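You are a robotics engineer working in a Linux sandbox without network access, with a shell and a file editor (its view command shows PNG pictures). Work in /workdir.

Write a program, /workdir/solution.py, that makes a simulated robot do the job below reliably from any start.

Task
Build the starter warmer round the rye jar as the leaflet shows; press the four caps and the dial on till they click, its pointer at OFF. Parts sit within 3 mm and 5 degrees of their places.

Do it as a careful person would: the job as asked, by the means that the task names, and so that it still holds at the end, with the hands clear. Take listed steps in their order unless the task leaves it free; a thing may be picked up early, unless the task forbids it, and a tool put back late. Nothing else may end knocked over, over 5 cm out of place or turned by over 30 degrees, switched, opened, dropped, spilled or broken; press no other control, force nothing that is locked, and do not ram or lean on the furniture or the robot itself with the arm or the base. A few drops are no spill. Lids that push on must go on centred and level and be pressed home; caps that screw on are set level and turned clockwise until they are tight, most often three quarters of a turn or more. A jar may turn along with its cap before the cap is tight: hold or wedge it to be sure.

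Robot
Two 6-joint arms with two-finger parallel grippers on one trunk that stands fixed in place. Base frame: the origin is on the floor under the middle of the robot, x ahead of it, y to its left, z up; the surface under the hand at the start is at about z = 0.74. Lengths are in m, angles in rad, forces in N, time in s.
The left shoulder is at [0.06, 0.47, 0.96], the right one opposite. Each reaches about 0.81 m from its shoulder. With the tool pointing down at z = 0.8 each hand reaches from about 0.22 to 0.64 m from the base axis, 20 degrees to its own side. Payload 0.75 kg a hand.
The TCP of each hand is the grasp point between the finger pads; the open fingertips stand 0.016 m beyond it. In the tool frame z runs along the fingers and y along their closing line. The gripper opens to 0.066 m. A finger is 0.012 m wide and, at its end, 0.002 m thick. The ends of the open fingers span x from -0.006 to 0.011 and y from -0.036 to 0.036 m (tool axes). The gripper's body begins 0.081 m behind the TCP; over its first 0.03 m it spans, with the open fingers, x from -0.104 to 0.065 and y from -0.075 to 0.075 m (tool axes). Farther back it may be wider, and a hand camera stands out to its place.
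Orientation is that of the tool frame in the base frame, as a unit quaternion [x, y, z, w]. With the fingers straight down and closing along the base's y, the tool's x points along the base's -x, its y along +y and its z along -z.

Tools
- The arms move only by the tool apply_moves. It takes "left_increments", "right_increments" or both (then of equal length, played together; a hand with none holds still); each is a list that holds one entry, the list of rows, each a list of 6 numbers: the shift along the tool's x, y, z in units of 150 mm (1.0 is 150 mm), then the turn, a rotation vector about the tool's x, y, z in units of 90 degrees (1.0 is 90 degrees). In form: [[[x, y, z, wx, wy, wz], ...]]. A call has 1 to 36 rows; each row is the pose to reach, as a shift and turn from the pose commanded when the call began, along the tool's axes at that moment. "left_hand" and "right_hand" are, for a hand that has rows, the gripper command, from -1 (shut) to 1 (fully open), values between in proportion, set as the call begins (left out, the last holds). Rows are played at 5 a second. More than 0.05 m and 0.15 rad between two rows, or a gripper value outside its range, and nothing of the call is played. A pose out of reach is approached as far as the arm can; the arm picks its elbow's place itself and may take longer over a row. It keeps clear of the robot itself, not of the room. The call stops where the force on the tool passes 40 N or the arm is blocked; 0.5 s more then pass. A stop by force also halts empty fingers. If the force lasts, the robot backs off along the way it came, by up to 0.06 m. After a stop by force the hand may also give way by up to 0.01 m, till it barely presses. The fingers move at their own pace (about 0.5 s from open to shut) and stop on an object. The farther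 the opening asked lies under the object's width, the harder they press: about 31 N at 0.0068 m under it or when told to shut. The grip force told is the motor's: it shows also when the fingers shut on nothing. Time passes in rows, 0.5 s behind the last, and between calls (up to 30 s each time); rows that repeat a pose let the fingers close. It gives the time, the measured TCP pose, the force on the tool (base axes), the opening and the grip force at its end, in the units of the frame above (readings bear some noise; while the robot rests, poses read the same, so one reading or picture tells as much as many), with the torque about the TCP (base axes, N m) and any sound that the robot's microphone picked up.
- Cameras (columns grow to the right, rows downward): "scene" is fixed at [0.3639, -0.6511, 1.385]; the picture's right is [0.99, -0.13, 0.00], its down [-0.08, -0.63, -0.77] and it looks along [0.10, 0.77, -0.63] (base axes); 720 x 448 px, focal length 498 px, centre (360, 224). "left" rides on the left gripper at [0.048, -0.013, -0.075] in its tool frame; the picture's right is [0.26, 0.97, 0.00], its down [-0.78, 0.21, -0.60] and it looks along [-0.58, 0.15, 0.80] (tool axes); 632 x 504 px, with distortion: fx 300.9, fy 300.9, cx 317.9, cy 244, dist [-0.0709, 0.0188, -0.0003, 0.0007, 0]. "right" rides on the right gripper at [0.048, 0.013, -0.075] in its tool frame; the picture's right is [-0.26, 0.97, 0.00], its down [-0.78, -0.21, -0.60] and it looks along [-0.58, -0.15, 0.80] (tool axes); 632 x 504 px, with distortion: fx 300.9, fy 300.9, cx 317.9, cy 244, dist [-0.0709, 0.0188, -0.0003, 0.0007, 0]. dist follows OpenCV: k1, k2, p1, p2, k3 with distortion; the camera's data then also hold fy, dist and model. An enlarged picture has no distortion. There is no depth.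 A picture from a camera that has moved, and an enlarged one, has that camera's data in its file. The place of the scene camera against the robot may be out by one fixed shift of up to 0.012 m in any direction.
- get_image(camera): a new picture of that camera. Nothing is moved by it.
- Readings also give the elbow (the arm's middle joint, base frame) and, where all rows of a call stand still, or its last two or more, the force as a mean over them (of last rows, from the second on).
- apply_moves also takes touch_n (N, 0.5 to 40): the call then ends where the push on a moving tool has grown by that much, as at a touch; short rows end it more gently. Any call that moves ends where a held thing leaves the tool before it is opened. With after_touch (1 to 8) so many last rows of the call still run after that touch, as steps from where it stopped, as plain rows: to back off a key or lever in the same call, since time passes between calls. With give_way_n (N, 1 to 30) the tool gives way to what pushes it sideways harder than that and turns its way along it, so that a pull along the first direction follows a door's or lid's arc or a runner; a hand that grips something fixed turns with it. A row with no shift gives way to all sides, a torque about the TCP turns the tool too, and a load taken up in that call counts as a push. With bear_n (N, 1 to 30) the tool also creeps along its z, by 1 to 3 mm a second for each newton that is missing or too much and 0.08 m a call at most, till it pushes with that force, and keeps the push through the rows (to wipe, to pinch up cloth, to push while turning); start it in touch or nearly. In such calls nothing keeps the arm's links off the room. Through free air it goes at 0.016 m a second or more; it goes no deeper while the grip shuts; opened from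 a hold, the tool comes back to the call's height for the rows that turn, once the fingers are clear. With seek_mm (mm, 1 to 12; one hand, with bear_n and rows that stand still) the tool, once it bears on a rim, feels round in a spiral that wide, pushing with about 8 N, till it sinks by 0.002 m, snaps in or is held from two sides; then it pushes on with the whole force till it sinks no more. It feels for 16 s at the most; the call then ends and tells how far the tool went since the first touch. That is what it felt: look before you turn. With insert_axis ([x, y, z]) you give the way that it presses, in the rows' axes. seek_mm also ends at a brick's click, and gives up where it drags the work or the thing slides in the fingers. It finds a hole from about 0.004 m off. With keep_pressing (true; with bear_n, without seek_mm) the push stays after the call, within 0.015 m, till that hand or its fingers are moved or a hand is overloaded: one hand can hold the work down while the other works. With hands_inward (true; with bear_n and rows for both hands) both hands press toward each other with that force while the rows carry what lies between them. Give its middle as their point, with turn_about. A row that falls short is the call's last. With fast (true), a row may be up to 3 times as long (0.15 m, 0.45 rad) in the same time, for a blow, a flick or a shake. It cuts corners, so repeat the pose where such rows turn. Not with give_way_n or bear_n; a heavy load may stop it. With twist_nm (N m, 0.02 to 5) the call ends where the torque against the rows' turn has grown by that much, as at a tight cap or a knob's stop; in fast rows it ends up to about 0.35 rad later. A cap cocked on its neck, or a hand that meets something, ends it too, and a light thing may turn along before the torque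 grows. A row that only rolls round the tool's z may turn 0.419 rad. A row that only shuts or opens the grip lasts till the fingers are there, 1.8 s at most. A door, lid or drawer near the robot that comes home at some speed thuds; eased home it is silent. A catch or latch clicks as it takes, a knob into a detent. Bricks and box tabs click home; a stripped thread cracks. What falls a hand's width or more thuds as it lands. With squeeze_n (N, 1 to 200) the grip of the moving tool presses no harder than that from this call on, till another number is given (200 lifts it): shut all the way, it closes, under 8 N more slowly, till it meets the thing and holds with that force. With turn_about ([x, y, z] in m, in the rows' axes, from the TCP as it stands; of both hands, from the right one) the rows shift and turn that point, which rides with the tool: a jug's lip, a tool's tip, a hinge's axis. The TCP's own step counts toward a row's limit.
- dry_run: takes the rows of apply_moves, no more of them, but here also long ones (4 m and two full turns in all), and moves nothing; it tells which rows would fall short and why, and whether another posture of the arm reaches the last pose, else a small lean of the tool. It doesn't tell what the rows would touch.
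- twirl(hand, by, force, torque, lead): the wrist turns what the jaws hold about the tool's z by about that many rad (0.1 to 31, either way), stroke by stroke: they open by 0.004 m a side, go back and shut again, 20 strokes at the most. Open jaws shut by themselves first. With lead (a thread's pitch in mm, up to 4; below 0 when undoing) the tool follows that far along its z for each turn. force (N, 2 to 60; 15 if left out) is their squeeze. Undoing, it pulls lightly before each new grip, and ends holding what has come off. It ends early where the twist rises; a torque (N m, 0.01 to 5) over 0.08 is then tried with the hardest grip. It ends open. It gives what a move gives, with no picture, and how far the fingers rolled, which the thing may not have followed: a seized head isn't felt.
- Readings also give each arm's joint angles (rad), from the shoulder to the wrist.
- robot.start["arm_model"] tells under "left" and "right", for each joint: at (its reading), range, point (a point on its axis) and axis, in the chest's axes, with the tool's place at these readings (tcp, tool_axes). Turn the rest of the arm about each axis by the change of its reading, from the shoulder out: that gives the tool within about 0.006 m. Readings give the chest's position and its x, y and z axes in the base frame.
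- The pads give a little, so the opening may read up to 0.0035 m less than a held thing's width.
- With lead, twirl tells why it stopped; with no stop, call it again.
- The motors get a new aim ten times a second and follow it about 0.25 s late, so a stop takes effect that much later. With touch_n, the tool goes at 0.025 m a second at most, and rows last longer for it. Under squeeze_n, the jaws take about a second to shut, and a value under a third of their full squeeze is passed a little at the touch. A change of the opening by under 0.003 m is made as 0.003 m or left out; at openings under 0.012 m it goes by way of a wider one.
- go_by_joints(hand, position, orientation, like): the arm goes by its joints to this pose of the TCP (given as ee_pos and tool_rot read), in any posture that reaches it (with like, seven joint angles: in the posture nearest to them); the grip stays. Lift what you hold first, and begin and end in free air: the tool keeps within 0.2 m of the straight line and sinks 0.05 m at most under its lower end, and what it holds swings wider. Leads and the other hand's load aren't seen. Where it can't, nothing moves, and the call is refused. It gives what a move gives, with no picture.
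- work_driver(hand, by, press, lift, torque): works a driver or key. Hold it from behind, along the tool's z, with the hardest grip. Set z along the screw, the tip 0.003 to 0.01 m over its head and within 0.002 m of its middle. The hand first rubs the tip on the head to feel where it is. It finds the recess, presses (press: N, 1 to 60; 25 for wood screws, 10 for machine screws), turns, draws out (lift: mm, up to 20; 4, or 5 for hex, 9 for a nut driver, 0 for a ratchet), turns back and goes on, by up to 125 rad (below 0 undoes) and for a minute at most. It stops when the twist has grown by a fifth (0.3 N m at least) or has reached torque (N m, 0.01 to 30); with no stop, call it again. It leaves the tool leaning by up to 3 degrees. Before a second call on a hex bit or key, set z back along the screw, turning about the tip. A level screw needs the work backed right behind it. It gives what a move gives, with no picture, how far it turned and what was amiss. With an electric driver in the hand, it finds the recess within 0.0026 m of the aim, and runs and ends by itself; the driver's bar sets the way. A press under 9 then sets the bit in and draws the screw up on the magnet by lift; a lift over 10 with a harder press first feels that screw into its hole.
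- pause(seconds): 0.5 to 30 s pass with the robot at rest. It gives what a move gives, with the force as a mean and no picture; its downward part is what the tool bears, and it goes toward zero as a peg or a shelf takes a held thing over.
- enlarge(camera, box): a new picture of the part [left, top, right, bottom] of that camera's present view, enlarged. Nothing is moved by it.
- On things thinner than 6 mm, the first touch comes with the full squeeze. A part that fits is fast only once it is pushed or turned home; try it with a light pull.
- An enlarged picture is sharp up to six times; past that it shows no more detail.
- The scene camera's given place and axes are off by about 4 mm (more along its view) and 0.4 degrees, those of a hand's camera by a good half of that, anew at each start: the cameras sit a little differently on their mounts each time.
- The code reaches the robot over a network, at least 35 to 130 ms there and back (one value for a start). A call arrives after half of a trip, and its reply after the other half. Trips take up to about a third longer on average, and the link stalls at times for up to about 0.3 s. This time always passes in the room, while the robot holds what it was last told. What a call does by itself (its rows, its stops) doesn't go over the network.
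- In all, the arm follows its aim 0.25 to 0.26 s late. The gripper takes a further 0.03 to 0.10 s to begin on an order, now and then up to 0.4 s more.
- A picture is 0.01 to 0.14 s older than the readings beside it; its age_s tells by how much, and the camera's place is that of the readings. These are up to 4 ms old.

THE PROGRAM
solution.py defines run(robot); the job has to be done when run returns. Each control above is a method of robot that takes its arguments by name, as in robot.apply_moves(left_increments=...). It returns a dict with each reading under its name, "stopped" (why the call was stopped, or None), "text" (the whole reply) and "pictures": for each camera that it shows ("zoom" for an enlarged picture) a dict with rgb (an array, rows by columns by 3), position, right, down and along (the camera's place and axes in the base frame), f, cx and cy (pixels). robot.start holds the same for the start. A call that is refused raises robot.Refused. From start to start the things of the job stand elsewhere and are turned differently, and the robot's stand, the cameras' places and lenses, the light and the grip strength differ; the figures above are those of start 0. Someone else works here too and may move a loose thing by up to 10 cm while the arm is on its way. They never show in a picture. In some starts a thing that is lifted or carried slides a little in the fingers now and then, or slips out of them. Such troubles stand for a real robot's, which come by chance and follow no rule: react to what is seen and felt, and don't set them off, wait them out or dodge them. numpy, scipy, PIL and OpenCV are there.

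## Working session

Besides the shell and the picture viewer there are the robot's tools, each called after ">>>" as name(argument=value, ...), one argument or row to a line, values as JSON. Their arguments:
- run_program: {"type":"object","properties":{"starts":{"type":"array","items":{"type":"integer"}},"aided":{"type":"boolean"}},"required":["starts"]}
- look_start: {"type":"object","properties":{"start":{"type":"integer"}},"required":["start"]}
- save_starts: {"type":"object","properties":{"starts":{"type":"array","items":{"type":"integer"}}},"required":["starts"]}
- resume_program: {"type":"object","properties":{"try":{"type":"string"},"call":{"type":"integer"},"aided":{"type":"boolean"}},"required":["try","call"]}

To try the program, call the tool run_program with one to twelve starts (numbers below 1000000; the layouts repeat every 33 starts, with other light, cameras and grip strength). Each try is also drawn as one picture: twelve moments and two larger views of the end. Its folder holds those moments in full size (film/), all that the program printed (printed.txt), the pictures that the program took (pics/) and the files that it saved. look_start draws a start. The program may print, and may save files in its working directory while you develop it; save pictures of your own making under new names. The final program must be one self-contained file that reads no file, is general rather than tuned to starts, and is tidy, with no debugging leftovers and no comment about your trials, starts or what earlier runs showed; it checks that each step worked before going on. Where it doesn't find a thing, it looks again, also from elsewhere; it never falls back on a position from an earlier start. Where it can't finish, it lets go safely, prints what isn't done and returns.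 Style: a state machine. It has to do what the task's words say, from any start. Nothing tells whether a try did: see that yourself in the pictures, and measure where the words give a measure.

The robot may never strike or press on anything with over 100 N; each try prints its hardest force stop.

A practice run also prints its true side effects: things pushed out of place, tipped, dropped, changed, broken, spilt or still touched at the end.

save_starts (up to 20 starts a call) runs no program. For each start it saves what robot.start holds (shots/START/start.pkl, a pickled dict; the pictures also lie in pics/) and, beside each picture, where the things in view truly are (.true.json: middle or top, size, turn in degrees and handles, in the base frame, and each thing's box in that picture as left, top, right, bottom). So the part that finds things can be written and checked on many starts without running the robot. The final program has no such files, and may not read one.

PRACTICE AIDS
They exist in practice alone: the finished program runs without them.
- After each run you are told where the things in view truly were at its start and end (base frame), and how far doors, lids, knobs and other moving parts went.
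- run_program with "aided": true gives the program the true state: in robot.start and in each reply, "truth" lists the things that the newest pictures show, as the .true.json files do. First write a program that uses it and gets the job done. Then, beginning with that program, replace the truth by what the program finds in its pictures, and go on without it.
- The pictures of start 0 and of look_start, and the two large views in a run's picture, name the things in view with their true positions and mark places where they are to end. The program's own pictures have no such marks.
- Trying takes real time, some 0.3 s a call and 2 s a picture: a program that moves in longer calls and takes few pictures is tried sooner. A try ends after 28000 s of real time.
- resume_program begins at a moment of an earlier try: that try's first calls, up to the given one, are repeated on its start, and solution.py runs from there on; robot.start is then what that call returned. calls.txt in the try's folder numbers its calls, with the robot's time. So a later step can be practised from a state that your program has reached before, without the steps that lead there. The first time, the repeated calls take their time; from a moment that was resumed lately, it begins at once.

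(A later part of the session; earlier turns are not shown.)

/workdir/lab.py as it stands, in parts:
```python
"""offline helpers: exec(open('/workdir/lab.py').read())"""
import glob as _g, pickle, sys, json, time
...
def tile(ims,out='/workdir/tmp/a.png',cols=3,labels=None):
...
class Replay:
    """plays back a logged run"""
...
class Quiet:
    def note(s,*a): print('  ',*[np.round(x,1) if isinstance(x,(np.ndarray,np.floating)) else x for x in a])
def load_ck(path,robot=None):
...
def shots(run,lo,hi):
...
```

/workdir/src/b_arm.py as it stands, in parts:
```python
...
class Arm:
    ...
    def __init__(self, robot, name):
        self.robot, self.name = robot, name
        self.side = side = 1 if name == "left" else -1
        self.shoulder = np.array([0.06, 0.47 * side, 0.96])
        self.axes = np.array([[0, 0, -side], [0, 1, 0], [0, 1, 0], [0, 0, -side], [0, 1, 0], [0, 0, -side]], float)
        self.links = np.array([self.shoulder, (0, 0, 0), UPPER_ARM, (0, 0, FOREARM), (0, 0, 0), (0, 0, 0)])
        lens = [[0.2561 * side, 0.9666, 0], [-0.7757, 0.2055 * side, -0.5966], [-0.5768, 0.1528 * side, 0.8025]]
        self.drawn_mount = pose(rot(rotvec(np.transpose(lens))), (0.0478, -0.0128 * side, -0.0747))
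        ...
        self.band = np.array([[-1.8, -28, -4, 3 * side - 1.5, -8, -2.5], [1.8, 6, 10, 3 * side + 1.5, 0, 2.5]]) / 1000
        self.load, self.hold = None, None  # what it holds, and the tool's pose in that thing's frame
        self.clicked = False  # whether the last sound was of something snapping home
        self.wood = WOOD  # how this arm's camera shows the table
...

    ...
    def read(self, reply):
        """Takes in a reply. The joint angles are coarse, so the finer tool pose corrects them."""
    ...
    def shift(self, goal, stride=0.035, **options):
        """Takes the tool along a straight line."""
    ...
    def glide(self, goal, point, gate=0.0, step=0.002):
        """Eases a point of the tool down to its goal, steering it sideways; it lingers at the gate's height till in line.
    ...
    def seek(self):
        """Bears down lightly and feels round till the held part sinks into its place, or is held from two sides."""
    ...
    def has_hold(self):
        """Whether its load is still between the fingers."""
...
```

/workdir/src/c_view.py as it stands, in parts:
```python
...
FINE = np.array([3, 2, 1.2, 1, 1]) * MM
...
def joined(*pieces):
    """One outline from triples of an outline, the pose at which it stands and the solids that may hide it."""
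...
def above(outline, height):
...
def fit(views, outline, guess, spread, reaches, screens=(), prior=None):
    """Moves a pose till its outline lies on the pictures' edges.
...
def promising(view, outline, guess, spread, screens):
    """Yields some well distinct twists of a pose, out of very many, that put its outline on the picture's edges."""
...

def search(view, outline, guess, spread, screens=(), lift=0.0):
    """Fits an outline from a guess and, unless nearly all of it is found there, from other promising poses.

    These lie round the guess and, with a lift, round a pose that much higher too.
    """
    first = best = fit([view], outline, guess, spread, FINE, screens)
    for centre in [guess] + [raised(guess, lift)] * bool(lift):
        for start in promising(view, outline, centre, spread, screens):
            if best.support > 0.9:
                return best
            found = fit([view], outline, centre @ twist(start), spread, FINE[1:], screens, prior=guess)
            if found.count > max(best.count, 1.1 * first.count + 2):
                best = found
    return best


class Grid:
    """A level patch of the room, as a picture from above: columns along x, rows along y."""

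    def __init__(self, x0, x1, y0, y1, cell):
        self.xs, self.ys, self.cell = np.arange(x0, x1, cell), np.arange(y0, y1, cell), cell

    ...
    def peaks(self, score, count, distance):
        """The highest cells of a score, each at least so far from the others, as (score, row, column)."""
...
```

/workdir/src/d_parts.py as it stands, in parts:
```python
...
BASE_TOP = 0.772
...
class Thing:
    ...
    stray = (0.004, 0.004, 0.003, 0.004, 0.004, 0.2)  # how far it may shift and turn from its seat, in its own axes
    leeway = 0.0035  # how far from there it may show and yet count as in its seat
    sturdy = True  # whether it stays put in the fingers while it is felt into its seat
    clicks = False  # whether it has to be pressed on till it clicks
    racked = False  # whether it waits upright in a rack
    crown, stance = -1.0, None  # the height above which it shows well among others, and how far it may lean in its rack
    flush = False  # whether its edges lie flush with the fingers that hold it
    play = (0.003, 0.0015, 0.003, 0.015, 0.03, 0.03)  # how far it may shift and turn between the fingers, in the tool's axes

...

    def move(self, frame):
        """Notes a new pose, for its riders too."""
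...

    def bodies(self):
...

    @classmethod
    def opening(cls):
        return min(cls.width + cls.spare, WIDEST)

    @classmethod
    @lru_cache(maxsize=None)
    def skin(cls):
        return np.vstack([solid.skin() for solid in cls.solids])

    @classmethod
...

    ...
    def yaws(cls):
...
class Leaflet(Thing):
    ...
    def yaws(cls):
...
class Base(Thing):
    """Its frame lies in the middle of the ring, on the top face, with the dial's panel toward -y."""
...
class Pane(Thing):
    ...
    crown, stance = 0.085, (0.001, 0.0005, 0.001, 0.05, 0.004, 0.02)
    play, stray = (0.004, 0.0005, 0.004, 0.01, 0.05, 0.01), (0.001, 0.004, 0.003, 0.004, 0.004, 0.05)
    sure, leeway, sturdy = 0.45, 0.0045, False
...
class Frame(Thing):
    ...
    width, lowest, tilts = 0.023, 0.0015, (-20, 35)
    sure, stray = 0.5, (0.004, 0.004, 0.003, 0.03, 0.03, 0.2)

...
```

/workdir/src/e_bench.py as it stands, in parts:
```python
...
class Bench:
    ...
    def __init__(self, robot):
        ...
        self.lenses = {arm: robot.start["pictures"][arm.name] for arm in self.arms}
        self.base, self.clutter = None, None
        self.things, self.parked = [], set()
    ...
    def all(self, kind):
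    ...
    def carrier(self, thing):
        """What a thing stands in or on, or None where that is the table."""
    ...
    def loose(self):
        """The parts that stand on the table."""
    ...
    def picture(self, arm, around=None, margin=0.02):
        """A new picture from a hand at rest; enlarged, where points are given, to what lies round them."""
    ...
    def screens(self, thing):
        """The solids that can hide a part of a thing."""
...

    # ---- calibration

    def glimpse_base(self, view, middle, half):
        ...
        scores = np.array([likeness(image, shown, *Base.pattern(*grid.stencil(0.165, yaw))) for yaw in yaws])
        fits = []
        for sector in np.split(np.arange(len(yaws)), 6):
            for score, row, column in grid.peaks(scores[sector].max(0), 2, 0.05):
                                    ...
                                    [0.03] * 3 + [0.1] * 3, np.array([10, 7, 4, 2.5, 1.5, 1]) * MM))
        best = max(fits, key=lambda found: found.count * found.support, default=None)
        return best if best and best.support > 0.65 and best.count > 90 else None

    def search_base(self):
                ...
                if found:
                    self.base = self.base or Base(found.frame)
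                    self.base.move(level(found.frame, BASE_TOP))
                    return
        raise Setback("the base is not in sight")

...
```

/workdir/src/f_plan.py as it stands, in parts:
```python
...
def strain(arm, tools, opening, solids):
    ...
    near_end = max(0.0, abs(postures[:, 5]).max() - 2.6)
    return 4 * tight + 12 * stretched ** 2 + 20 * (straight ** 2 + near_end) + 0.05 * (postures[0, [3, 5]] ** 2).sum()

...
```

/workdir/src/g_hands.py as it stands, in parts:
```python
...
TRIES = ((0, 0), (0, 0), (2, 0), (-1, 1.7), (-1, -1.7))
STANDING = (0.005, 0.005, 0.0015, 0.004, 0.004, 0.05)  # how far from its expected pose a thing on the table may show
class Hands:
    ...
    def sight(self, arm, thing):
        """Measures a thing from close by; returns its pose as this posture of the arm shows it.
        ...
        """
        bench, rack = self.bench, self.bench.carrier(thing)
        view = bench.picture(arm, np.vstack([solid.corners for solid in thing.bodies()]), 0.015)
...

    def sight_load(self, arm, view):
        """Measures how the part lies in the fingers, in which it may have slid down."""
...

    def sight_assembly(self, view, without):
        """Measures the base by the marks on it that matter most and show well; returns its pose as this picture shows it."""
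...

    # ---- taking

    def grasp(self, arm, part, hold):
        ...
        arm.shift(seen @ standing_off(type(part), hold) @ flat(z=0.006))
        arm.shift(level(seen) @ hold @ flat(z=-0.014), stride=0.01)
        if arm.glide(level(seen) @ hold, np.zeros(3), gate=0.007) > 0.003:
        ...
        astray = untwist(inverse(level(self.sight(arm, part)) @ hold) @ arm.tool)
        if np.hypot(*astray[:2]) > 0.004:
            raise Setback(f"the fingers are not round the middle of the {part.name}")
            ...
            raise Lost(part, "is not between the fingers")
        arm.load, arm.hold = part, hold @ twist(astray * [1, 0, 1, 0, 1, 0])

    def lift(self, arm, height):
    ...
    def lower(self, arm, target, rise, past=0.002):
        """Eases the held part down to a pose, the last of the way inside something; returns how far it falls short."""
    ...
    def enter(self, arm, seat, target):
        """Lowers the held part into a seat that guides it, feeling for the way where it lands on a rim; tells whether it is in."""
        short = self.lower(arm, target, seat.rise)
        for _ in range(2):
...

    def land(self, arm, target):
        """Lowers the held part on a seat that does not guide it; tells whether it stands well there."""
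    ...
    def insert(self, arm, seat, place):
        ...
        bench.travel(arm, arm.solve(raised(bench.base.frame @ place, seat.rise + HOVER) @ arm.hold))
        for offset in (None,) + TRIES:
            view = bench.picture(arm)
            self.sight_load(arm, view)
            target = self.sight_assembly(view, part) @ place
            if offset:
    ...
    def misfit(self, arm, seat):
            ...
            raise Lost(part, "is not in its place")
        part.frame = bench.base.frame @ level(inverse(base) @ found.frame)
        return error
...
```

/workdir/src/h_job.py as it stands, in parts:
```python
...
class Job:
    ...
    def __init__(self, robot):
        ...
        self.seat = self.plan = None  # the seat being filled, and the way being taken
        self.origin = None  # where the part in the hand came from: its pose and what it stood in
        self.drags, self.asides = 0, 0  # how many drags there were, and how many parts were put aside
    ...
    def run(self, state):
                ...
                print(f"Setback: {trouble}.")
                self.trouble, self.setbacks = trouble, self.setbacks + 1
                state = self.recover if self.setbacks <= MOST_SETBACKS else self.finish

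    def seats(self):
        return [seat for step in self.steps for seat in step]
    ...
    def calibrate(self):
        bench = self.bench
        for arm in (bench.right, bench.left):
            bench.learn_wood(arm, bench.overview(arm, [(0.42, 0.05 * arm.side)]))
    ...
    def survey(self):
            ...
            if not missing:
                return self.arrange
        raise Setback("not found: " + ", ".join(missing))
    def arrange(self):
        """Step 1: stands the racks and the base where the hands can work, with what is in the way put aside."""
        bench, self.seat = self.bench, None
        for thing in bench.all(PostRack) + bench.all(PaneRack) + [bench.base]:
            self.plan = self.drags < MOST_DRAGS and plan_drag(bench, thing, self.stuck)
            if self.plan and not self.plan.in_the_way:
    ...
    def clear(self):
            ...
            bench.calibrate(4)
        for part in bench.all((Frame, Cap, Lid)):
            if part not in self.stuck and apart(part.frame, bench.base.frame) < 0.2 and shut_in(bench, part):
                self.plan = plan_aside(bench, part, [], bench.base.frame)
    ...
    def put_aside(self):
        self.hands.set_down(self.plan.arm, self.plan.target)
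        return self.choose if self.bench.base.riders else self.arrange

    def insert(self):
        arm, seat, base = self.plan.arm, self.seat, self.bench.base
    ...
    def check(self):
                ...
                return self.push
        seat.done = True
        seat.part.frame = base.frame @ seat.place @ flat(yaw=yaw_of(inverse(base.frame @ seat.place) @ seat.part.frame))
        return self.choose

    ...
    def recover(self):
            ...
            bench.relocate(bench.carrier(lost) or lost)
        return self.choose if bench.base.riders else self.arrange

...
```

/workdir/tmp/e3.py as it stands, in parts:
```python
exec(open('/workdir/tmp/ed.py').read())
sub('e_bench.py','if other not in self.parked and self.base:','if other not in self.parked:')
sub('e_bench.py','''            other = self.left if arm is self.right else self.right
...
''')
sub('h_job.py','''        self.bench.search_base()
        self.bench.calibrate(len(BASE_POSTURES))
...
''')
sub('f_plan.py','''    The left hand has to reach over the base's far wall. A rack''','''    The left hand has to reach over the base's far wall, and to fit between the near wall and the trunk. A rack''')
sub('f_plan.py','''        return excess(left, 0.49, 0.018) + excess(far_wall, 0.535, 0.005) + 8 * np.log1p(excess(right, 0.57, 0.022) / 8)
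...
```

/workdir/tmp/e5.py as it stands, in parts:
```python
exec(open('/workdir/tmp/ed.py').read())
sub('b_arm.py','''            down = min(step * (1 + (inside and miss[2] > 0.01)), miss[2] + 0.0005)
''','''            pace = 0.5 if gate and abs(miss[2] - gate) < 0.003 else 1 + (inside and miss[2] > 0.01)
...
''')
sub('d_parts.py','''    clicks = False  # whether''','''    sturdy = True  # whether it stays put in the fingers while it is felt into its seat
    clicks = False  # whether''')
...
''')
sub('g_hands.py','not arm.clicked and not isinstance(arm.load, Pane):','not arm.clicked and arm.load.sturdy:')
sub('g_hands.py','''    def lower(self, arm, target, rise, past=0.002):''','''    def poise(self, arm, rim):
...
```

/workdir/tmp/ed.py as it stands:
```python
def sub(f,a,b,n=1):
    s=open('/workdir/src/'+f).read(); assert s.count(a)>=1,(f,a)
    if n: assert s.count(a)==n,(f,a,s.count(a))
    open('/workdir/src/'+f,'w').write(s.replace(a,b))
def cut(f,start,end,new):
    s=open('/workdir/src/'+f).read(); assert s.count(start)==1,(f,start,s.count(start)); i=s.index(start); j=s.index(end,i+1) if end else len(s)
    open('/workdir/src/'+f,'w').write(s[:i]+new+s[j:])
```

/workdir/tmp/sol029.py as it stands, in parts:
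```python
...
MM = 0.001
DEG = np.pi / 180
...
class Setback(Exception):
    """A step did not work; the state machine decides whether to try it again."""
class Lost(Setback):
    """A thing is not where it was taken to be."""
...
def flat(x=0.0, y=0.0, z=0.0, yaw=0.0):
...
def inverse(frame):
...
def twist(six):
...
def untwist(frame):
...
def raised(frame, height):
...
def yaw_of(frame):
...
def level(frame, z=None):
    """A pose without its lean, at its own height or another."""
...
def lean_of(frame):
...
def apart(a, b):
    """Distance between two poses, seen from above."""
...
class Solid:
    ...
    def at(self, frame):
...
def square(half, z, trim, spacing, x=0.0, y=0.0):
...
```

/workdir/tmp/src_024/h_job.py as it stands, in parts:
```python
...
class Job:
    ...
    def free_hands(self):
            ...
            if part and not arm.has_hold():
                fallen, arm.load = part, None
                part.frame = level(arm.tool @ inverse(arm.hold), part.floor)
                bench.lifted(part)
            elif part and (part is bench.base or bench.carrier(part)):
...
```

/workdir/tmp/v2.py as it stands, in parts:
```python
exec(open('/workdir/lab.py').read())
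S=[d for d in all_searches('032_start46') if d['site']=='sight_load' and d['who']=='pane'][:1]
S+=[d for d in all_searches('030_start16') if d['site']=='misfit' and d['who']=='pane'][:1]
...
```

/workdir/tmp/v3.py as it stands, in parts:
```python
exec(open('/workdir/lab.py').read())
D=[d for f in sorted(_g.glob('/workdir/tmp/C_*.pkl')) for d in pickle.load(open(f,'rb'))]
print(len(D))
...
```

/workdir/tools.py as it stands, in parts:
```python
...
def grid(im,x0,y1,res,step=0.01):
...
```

```bash
cd /workdir && cat > tmp/v4.py <<'E'
exec(open('/workdir/lab.py').read())
D=[d for f in sorted(_g.glob('/workdir/tmp/C_*.pkl')) for d in pickle.load(open(f,'rb'))]
def old(d):
    C=d['C'];b=0
    for k,c in enumerate(C[1:],1):
        if C[b][1]/max(C[b][2],1)>.9: break
        if c[1]>max(C[b][1],1.1*C[0][1]+2): b=k
    return b
def new(d):
    C=d['C'];b=0;t=1.2*C[0][1]**2/max(C[0][2],1)+3
    for k,c in enumerate(C[1:],1):
        if C[b][1]/max(C[b][2],1)>.9: break
        m=c[1]**2/max(c[2],1)-((c[0]/d['spread'])**2).sum()
        if m>t and c[1]/c[2]>.5: b,t=k,m
    return b
W=np.array([1,1,1,.05,.05,.05])*1e3
f=lambda c,d:('%s %d/%d p%.0f'%((c[0]*1e3).round().astype(int).tolist(),c[1],c[2],((c[0]/d['spread'])**2).sum())).replace(', ',',')
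n=0
for d in sorted(D,key=lambda d:(d['site'],d['who'])):
    a,b=old(d),new(d);C=d['C']
    if d['who']=='pane' and d['site'] in('sight_load',): continue
    if np.linalg.norm((C[b][0]-C[a][0])*W)>2: print('DIFF',d['site'][-6:],d['who'],d['run'].replace('start',''),d['i'],'old',f(C[a],d),'new',f(C[b],d))
    elif b and d['site']=='sight_assembly' and np.linalg.norm((C[b][0]-C[0][0])*W)>2: print('same',d['site'][-6:],d['who'],d['run'].replace('start',''),d['i'],f(C[0],d),'->',f(C[b],d))
E
python3 tmp/v4.py
```

```text
DIFF misfit pane 030_16 599 old [-6,-1,1,0,-1,-1] 29/47 p3 new [0,-1,0,0,0,1] 24/29 p0
DIFF misfit pane 031_18 711 old [-2,0,4,0,-3,18] 25/39 p8 new [0,0,1,0,0,19] 17/31 p0
DIFF misfit pane 031_19 484 old [1,1,5,0,1,8] 32/44 p4 new [0,0,2,0,1,17] 27/40 p1
DIFF misfit pane 031_19 727 old [-2,0,4,0,-3,15] 26/42 p7 new [0,0,2,0,0,18] 16/32 p0
DIFF misfit pane 032_19 786 old [-2,0,3,0,-4,-2] 22/38 p8 new [0,0,0,0,0,-4] 14/29 p0
DIFF sight base 030_14 154 old [-5,2,0,0,0,63] 5/39 p3 new [-1,-1,0,0,0,2] 0/39 p0
DIFF sight base 030_16 177 old [9,3,0,0,0,18] 18/40 p4 new [0,1,0,0,0,-11] 6/35 p0
DIFF sight dial 032_19 150 old [16,6,0,0,1,57] 9/85 p13 new [0,0,0,0,0,0] 0/94 p0
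DIFF sight pane 032_46 1036 old [-3,0,-1,-87,-3,-19] 20/41 p11 new [0,0,0,5,0,-10] 9/46 p0
DIFF sight pane 032_46 1088 old [-2,0,0,-94,-2,-27] 22/43 p9 new [1,0,0,-2,2,-7] 5/46 p2
DIFF sight pane 032_46 1140 old [-1,0,0,-85,-1,2] 21/43 p3 new [0,0,0,1,0,-2] 1/46 p0
DIFF sight post rack 031_14 410 old [0,2,2,-1,0,-9] 59/91 p3 new [0,0,0,1,0,-2] 51/86 p0
DIFF sight post rack 031_35 404 old [1,-1,1,1,-1,7] 71/84 p0 new [2,-1,-3,1,0,20] 62/77 p6
DIFF sight top frame 032_44 1061 old [-1,-4,3,1,1,0] 59/147 p5 new [-1,0,1,0,0,-2] 29/131 p1
DIFF sight top frame 032_48 63 old [26,-7,0,0,0,-34] 28/67 p29 new [1,1,0,0,0,-39] 2/103 p1
DIFF sembly cap 030_16 887 old [-1,-1,-4,0,0,-2] 50/62 p6 new [0,0,-1,1,0,-1] 43/59 p0
same sembly cap 031_34 868 [1,-2,2,0,1,-2] 33/74 p2 -> [0,-2,-2,0,-1,-5] 65/77 p2
DIFF sembly cap 031_4 790 old [-1,-1,-3,0,0,1] 48/58 p5 new [0,0,-1,0,0,0] 40/57 p0
same sembly cap 032_19 1020 [0,0,0,0,0,0] 14/21 p0 -> [6,0,0,0,1,0] 25/26 p4
same sembly cap 032_19 1030 [0,0,0,0,0,0] 0/42 p0 -> [-6,0,0,0,0,10] 35/36 p5
DIFF sembly cap 032_41 1094 old [-1,0,-3,0,1,-2] 62/91 p4 new [0,0,-1,0,0,0] 51/69 p0
DIFF sembly cap 032_45 1127 old [2,0,-3,0,0,-2] 47/58 p5 new [-1,1,-1,0,0,-2] 39/58 p1
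same sembly cap 032_47 1128 [0,2,0,0,0,-1] 3/4 p1 -> [0,8,0,-1,0,-1] 13/13 p7
same sembly post 031_18 377 [0,0,-1,-1,1,3] 73/146 p1 -> [-1,-2,-2,-3,2,-1] 114/146 p4
DIFF sembly post 031_42 509 old [2,-1,-2,-1,0,0] 100/133 p3 new [0,0,-1,-1,0,1] 99/132 p1
same sembly post 032_39 699 [0,0,0,1,-2,2] 114/177 p1 -> [-2,1,-2,2,-1,1] 138/179 p3
same sembly post 032_39 706 [2,0,0,1,-2,0] 109/159 p1 -> [0,0,-2,2,-1,-1] 128/160 p2
DIFF sembly top frame 030_15 760 old [0,0,0,0,0,1] 61/97 p0 new [3,0,0,0,0,1] 68/92 p1
DIFF sembly top frame 030_15 762 old [0,-1,0,0,0,1] 54/77 p0 new [2,-1,0,0,0,0] 61/73 p1
DIFF sembly top frame 031_19 748 old [-1,-10,1,0,-1,-7] 12/23 p12 new [0,0,0,0,0,0] 9/38 p0
DIFF sembly top frame 031_19 750 old [-5,-5,0,0,0,-4] 9/15 p6 new [0,0,0,0,0,1] 5/20 p0
DIFF sembly top frame 032_19 811 old [0,-10,1,0,-1,-7] 10/20 p12 new [0,0,0,0,0,0] 7/31 p0
DIFF sembly top frame 032_19 815 old [-1,-2,0,0,0,-1] 9/22 p1 new [0,1,0,0,0,1] 6/26 p0
DIFF sembly top frame 032_38 1005 old [0,5,0,0,0,3] 23/43 p3 new [0,1,0,0,0,2] 19/39 p0
DIFF sembly top frame 032_44 999 old [11,0,0,1,1,-3] 41/64 p14 new [0,0,0,0,0,1] 32/81 p0
DIFF sembly top frame 032_44 1046 old [-9,0,0,-1,0,4] 49/98 p9 new [1,0,0,0,0,2] 41/84 p0
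DIFF sembly top frame 032_48 1002 old [1,0,0,0,0,-2] 54/78 p0 new [4,0,0,1,0,-2] 60/70 p2
DIFF t_load heat plate 030_12 316 old [4,1,5,-1,-8,1] 27/61 p4 new [0,0,0,3,0,-2] 19/58 p0
DIFF t_load heat plate 032_45 356 old [4,1,6,2,-14,-1] 26/61 p6 new [0,0,0,-4,4,3] 19/58 p0
DIFF t_load top frame 032_44 1035 old [1,0,4,7,-27,0] 26/47 p3 new [1,0,1,-5,-10,-2] 20/43 p0
DIFF t_load top frame 032_44 1046 old [0,0,9,22,1,-4] 32/59 p10 new [0,0,1,3,-14,-2] 21/48 p0
```

```bash
cd /workdir && cat > tmp/e1.py <<'E'
exec(open('/workdir/tmp/ed.py').read())
cut('c_view.py','def search(view','class Grid:','''def search(view, outline, guess, spread, screens=(), lift=0.0):
    """Fits an outline from a guess and, unless nearly all of it is found there, from other promising poses.

    These lie round the guess and, with a lift, round a pose that much higher too. To be taken, one has to fit clearly better.
    """
    def merit(found):
        return found.count * found.support - np.square(untwist(inverse(guess) @ found.frame) / spread).sum()

    first = best = fit([view], outline, guess, spread, FINE, screens)
    for centre in [guess] + [raised(guess, lift)] * bool(lift):
        for start in promising(view, outline, centre, spread, screens):
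            if best.support > 0.9:
                return best
            found = fit([view], outline, centre @ twist(start), spread, FINE[1:], screens, prior=guess)
            if found.support > 0.5 and found.count > 1.1 * first.count + 2 and merit(found) > max(merit(best), 1.2 * merit(first) + 3):
                best = found
    return best


''')
# pane play
sub('d_parts.py','''    play, stray = (0.004, 0.0005, 0.004, 0.01, 0.05, 0.01), (0.001''','''    play, stray = (0.0015, 0.0005, 0.004, 0.01, 0.01, 0.01), (0.001''')
sub('d_parts.py','''    sure, stray = 0.5, (0.004, 0.004, 0.003, 0.03, 0.03, 0.2)''','''    sure, sturdy, stray = 0.5, False, (0.004, 0.004, 0.003, 0.03, 0.03, 0.2)''')
E
python3 tmp/e1.py
```

```text
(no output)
```

```bash
cd /workdir && grep -n -i -E "thud|Setback|pick cap|^@.* recover" runs/032_start41/trace.txt | head -30; ls runs/032_start41/ck_* | tr '\n' ' '
```

```text
17:pick cap right tilt -10 cost 1.4 [0.261 0.071] -> [ 0.328 -0.132] 90
24:Setback: the right arm was stopped: stopped in row 25 (right hand): the held thing left the tool; the commanded pose is now the measured one.
25:@163 245s recover
49:pick cap right tilt -0 cost 0.6 [ 0.274 -0.009] -> [ 0.328 -0.132] 30
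265:pick cap right tilt 20 cost 3.0 [ 0.328 -0.132] -> [0.409 0.059] -72
286:Setback: the cap does not sit right.
287:@1043 1144s recover
297:pick cap right tilt -5 cost 0.3 [ 0.267 -0.151] -> [0.326 0.003] 138
317:pick cap left tilt -0 cost 3.6 [ 0.286 -0.074] -> [0.355 0.143] 78
333:pick cap right tilt -15 cost 1.7 [ 0.34  -0.063] -> [0.269 0.089] -102
365:Setback: the cap does not go into its place.
366:@1305 1401s recover
370:pick cap right tilt -15 cost 1.7 [ 0.339 -0.062] -> [0.27 0.09] -103
403:Setback: the cap does not go into its place.
404:@1469 1547s recover
408:pick cap right tilt -15 cost 1.7 [ 0.34  -0.061] -> [0.27  0.089] -88
441:Setback: the cap does not go into its place.
442:@1634 1695s recover
446:pick cap right tilt -15 cost 1.8 [ 0.34  -0.059] -> [0.27 0.09] -88
479:Setback: the cap does not go into its place.
480:@1795 1839s recover
484:pick cap right tilt -15 cost 1.7 [ 0.341 -0.058] -> [0.27  0.089] -87
517:Setback: the cap does not go into its place.
518:@1937 1968s recover
runs/032_start41/ck_103.pkl runs/032_start41/ck_1043.pkl runs/032_start41/ck_1069.pkl runs/032_start41/ck_1128.pkl runs/032_start41/ck_1176.pkl runs/032_start41/ck_1305.pkl runs/032_start41/ck_1340.pkl runs/032_start41/ck_145.pkl runs/032_start41/ck_1469.pkl runs/032_start41/ck_1498.pkl runs/032_start41/ck_163.pkl runs/032_start41/ck_1634.pkl runs/032_start41/ck_1663.pkl runs/032_start41/ck_169.pkl runs/032_start41/ck_1795.pkl runs/032_start41/ck_1819.pkl runs/032_start41/ck_1937.pkl runs/032_start41/ck_200.pkl runs/032_start41/ck_226.pkl runs/032_start41/ck_287.pkl runs/032_start41/ck_336.pkl runs/032_start41/ck_370.pkl runs/032_start41/ck_418.pkl runs/032_start41/ck_460.pkl runs/032_start41/ck_509.pkl runs/032_start41/ck_563.pkl runs/032_start41/ck_61.pkl runs/032_start41/ck_610.pkl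 runs/032_start41/ck_653.pkl runs/032_start41/ck_721.pkl runs/032_start41/ck_787.pkl runs/032_start41/ck_856.pkl runs/032_start41/ck_927.pkl runs/032_start41/ck_974.pkl 
```

```bash
cd /workdir && cat > tmp/e2.py <<'E'
exec(open('/workdir/tmp/ed.py').read())
# ---- arm
sub('b_arm.py','''        self.load, self.hold = None, None  # what it holds, and the tool's pose in that thing's frame
''','''        self.load = None  # what it holds
        self.hold = self.first_hold = None  # the tool's pose in that thing's frame, now and as it was gripped
        self.mishaps = []  # the tool's poses at which something went wrong
''')
# ---- parts
sub('d_parts.py','''    @classmethod
    def opening(cls):''','''    @classmethod
    def gripped(cls, frame):
        """Its pose once the fingers have shut on it: they straighten what leans in a slot."""
        return level(frame) if cls.racked else frame

    @classmethod
    def opening(cls):''')
# ---- bench
sub('e_bench.py','self.base, self.clutter = None, None','self.base, self.clutter = Base(flat(z=BASE_TOP)), None')
sub('e_bench.py','''    # ---- calibration
''','''    def marks(self, kinds, without=None):
        """The outline, in the base's frame, of what it has of some kinds of things."""
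        inward = inverse(self.base.frame)
        return joined(*[(mark.outline, inward @ mark.frame, [solid.at(inward) for solid in self.screens(mark)])
                        for mark in [self.base] + self.base.riders if isinstance(mark, kinds) and mark is not without])

    # ---- calibration
''')
cut('e_bench.py','''        fits = []
        for sector''','        best = max(fits','''        guesses = [self.base.frame]
        for sector in np.split(np.arange(len(yaws)), 6):
            for score, row, column in grid.peaks(scores[sector].max(0), 2, 0.05):
                if score > 0.6 * scores.max():
                    guesses.append(flat(grid.xs[column], grid.ys[row], BASE_TOP, yaws[sector[scores[sector, row, column].argmax()]]))
        outline, reaches = self.marks((Base, Frame)), np.array([10, 7, 4, 2.5, 1.5, 1]) * MM
        fits = [fit([view], outline, guess, [0.03] * 3 + [0.1] * 3, reaches) for guess in guesses]
''')
sub('e_bench.py','''        best = max(fits, key=lambda found: found.count * found.support, default=None)
        return best if best and best.support''','''        best = max(fits, key=lambda found: found.count * found.support)
        return best if best.support''')
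sub('e_bench.py','''                    self.base = self.base or Base(found.frame)
                    self.base.move(level(found.frame, BASE_TOP))
                    return
''','''                    return self.base.move(level(found.frame, BASE_TOP))
''')
# ---- plan
sub('f_plan.py','''    return 4 * tight + 12 * stretched ** 2 + 20 * (straight ** 2 + near_end) + 0.05 * (postures[0, [3, 5]] ** 2).sum()''',
'''    mishaps = sum(apart(tools[0], tool) < 0.025 and np.linalg.norm(untwist(inverse(tool) @ tools[0])[3:]) < 0.22 for tool in arm.mishaps)
    return (4 * tight + 12 * stretched ** 2 + 20 * (straight ** 2 + near_end) + 0.05 * (postures[0, [3, 5]] ** 2).sum()
            + 1.5 * mishaps)''')
# ---- hands
sub('g_hands.py','''may show


class''','''may show
ALONG_PADS = np.array([1, 0, 1, 0, 1, 0])  # the tool's twists in which a held part can slide
JOLTED = np.array([1, 1, 3, 2, 2, 1])  # how much more play a held part has once it has borne on something


class''')
cut('g_hands.py','''        bench, rack = self.bench''','    def sight_load','''        bench, carrier = self.bench, self.bench.carrier(thing)
        view = bench.picture(arm, np.vstack([solid.corners for solid in thing.bodies()]), 0.015)
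        outline, guess, spread = above(thing.outline, thing.crown), thing.frame, STANDING
        if carrier is bench.base:
            spread = STANDING[:3] + thing.stray[3:]
        elif carrier:
            slot, spread = inverse(carrier.frame) @ thing.frame, thing.stance
            guess = self.accept(carrier, search(view, carrier.outline, carrier.frame, STANDING, bench.screens(carrier))) @ slot
        return self.accept(thing, search(view, outline, guess, spread, bench.screens(thing)))

    def accept(self, thing, found):
        self.robot.note("sight", thing.name, untwist(inverse(thing.frame) @ found.frame) * 1e3, round(found.support, 2), found.count)
        if found.support < thing.sure or found.count < 12:
            raise Lost(thing, "is not where it was")
        thing.move(found.frame if thing in self.bench.base.riders else level(found.frame, thing.frame[2, 3]))
        return found.frame

''')
cut('g_hands.py','    def sight_load','    # ---- taking','''    def sight_load(self, arm, view, jolted=False):
        """Measures how the part lies in the fingers, in which it may have slid down or, once jolted, up."""
        part, fingers = arm.load, view.fingers
        if not arm.has_hold():
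            raise Setback(f"the {part.name} is no longer between the fingers")
        hold = arm.first_hold @ twist(untwist(inverse(arm.first_hold) @ arm.hold) * ALONG_PADS)
        view.fingers = [] if part.flush else fingers
        found = search(view, joined((part.outline, inverse(hold), ())), view.tool, part.play * JOLTED ** jolted,
                       lift=0.012 if jolted else -0.008)
        view.fingers = fingers
        self.robot.note("hold", untwist(inverse(view.tool) @ found.frame) * 1e3, round(found.support, 2), found.count)
        if found.support > 0.35:
            arm.hold = hold @ inverse(found.frame) @ view.tool
        part.frame = view.tool @ inverse(arm.hold)

    def sight_assembly(self, view, without):
        """Measures the base by the marks on it that matter most and show well; returns its pose as this picture shows it."""
        base = self.bench.base
        for kinds, enough in (((Frame,), 35), ((Base, Post, Frame, Jar), 25)):
            found = search(view, self.bench.marks(kinds, without), base.frame, [0.003, 0.003, 0.0015, 0.003, 0.003, 0.008])
            if found.count >= enough and found.support >= 0.35:
                self.robot.note("base", untwist(inverse(base.frame) @ found.frame) * 1e3, round(found.support, 2), found.count, len(kinds))
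                base.move(level(found.frame, BASE_TOP))
                return found.frame
        self.robot.note("base unseen", round(found.support, 2), found.count)
        if found.sought > 70:
            raise Lost(base, "is not where it was")
        return base.frame

''')
cut('g_hands.py','''        arm.shift(level(seen) @ hold @ flat(z=-0.014)''','''        if np.hypot(*astray''','''        arm.shift(part.gripped(seen) @ hold @ flat(z=-0.014), stride=0.01)
        if arm.glide(part.gripped(seen) @ hold, np.zeros(3), gate=0.007) > 0.003:
            raise Lost(part, "is in the way of the fingers")
        astray = untwist(inverse(part.gripped(self.sight(arm, part)) @ hold) @ arm.tool)
''')
sub('g_hands.py','''        arm.load, arm.hold = part, hold @ twist(astray * [1, 0, 1, 0, 1, 0])
''','''        arm.load = part
        arm.hold = arm.first_hold = hold @ twist(astray * ALONG_PADS)
''')
cut('g_hands.py','''        short = self.lower(arm, target, seat.rise)''','    def land','''        part, short = arm.load, self.lower(arm, target, seat.rise)
        for _ in range(2):
            if short > seat.slack and not arm.clicked and part.sturdy:
                arm.seek()
                short = (arm.tool @ inverse(arm.hold))[2, 3] - target[2, 3]
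                self.robot.note("seek", untwist(inverse(target) @ arm.tool @ inverse(arm.hold)) * 1e3)
                if short > seat.rise - 0.002:
                    break
        self.robot.note("down", short * 1e3, arm.force)
        if short < seat.slack and not (part.sturdy or part.clicks):
            self.sight_load(arm, self.bench.picture(arm), jolted=True)
            self.robot.note("in", untwist(inverse(target) @ part.frame) * 1e3)
            return part.frame[2, 3] - target[2, 3] < seat.slack + 0.002 and lean_of(part.frame) < 5 * DEG
        return short < seat.slack or arm.clicked

''')
sub('g_hands.py','''        for offset in (None,) + TRIES:
            view = bench.picture(arm)
            self.sight_load(arm, view)
''','''        for count, offset in enumerate((None,) + TRIES):
            view = bench.picture(arm)
            self.sight_load(arm, view, jolted=count > 1)
''')
sub('g_hands.py','''        part.frame = bench.base.frame @ level(inverse(base) @ found.frame)''','''        part.frame = bench.base.frame @ inverse(base) @ found.frame''')
# ---- job
sub('h_job.py','''        self.origin = None  #''','''        self.onward = self.arrange  # the state that had a part put aside
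        self.origin = None  #''')
sub('h_job.py','''                self.trouble, self.setbacks = trouble, self.setbacks + 1
''','''                self.trouble, self.setbacks = trouble, self.setbacks + 1
                if self.plan:
                    self.plan.arm.mishaps.append(self.plan.arm.tool)
''')
sub('h_job.py','''        bench, self.seat = self.bench, None
        for thing in bench.all(PostRack) + bench.all(PaneRack) + [bench.base]:
''','''        bench, self.seat, self.onward = self.bench, None, self.arrange
        racks = [rack for rack in bench.all(PostRack) + bench.all(PaneRack) if rack.riders]
        for thing in racks + [bench.base] * all(isinstance(part, (Dial, Plate)) for part in bench.base.riders):
''')
sub('h_job.py','''        for part in bench.all((Frame, Cap, Lid)):
            if part not in self.stuck and''','''        for part in bench.loose():
            if isinstance(part, (Frame, Cap, Lid)) and part not in self.stuck and''')
sub('h_job.py','''        bench = self.bench
        step = next(''','''        bench, self.onward = self.bench, self.choose
        step = next(''')
sub('h_job.py','''        return self.choose if self.bench.base.riders else self.arrange

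    def insert''','''        return self.onward

    def insert''')
sub('h_job.py','''        return self.choose if bench.base.riders else self.arrange''','''        return self.arrange''')
sub('h_job.py','''        seat.done = True
        seat.part.frame = base.frame @ seat.place @ flat(yaw=yaw_of(inverse(base.frame @ seat.place) @ seat.part.frame))
''','''        offset = inverse(base.frame @ seat.place) @ seat.part.frame
        seat.part.frame = base.frame @ seat.place @ (flat(yaw=yaw_of(offset)) if seat.rise else level(offset, 0.0))
        seat.done = True
''')
E
python3 tmp/e2.py && python3 build.py exp/r_job.py && cat > tmp/v5.py <<'E'
exec(open('/workdir/lab.py').read())
run='032_start41';r=Replay(run);j=load_ck(run+'/ck_1176');b=j.bench
print(shots(run,160,170),shots(run,1176,1200))
E
python3 tmp/v5.py
```

```text
2294 linesTraceback (most recent call last):
  File "/workdir/tmp/v5.py", line 2, in <module>
    run='032_start41';r=Replay(run);j=load_ck(run+'/ck_1176');b=j.bench
                                                                ^^^^^^^
AttributeError: 'tuple' object has no attribute 'bench'
```

```bash
cd /workdir && cat > tmp/v5.py <<'E'
exec(open('/workdir/lab.py').read())
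run='032_start41';r=Replay(run)
z=[i for lo,hi in((169,200),(1176,1200),(1340,1370),(1069,1095)) for i in range(lo,hi) if i in r.files and r.log[i][0]=='enlarge']
print(z)
ims=[cv2.resize((255*(np.array(Image.open(r.files[i]).convert('RGB'))/255)**.6).astype('u1'),(380,303),interpolation=cv2.INTER_AREA) for i in z[:8]]
tile(ims,cols=4,labels=z)
E
python3 tmp/v5.py
```

```text
[172, 185, 1179, 1198, 1342, 1356, 1072, 1085]
```

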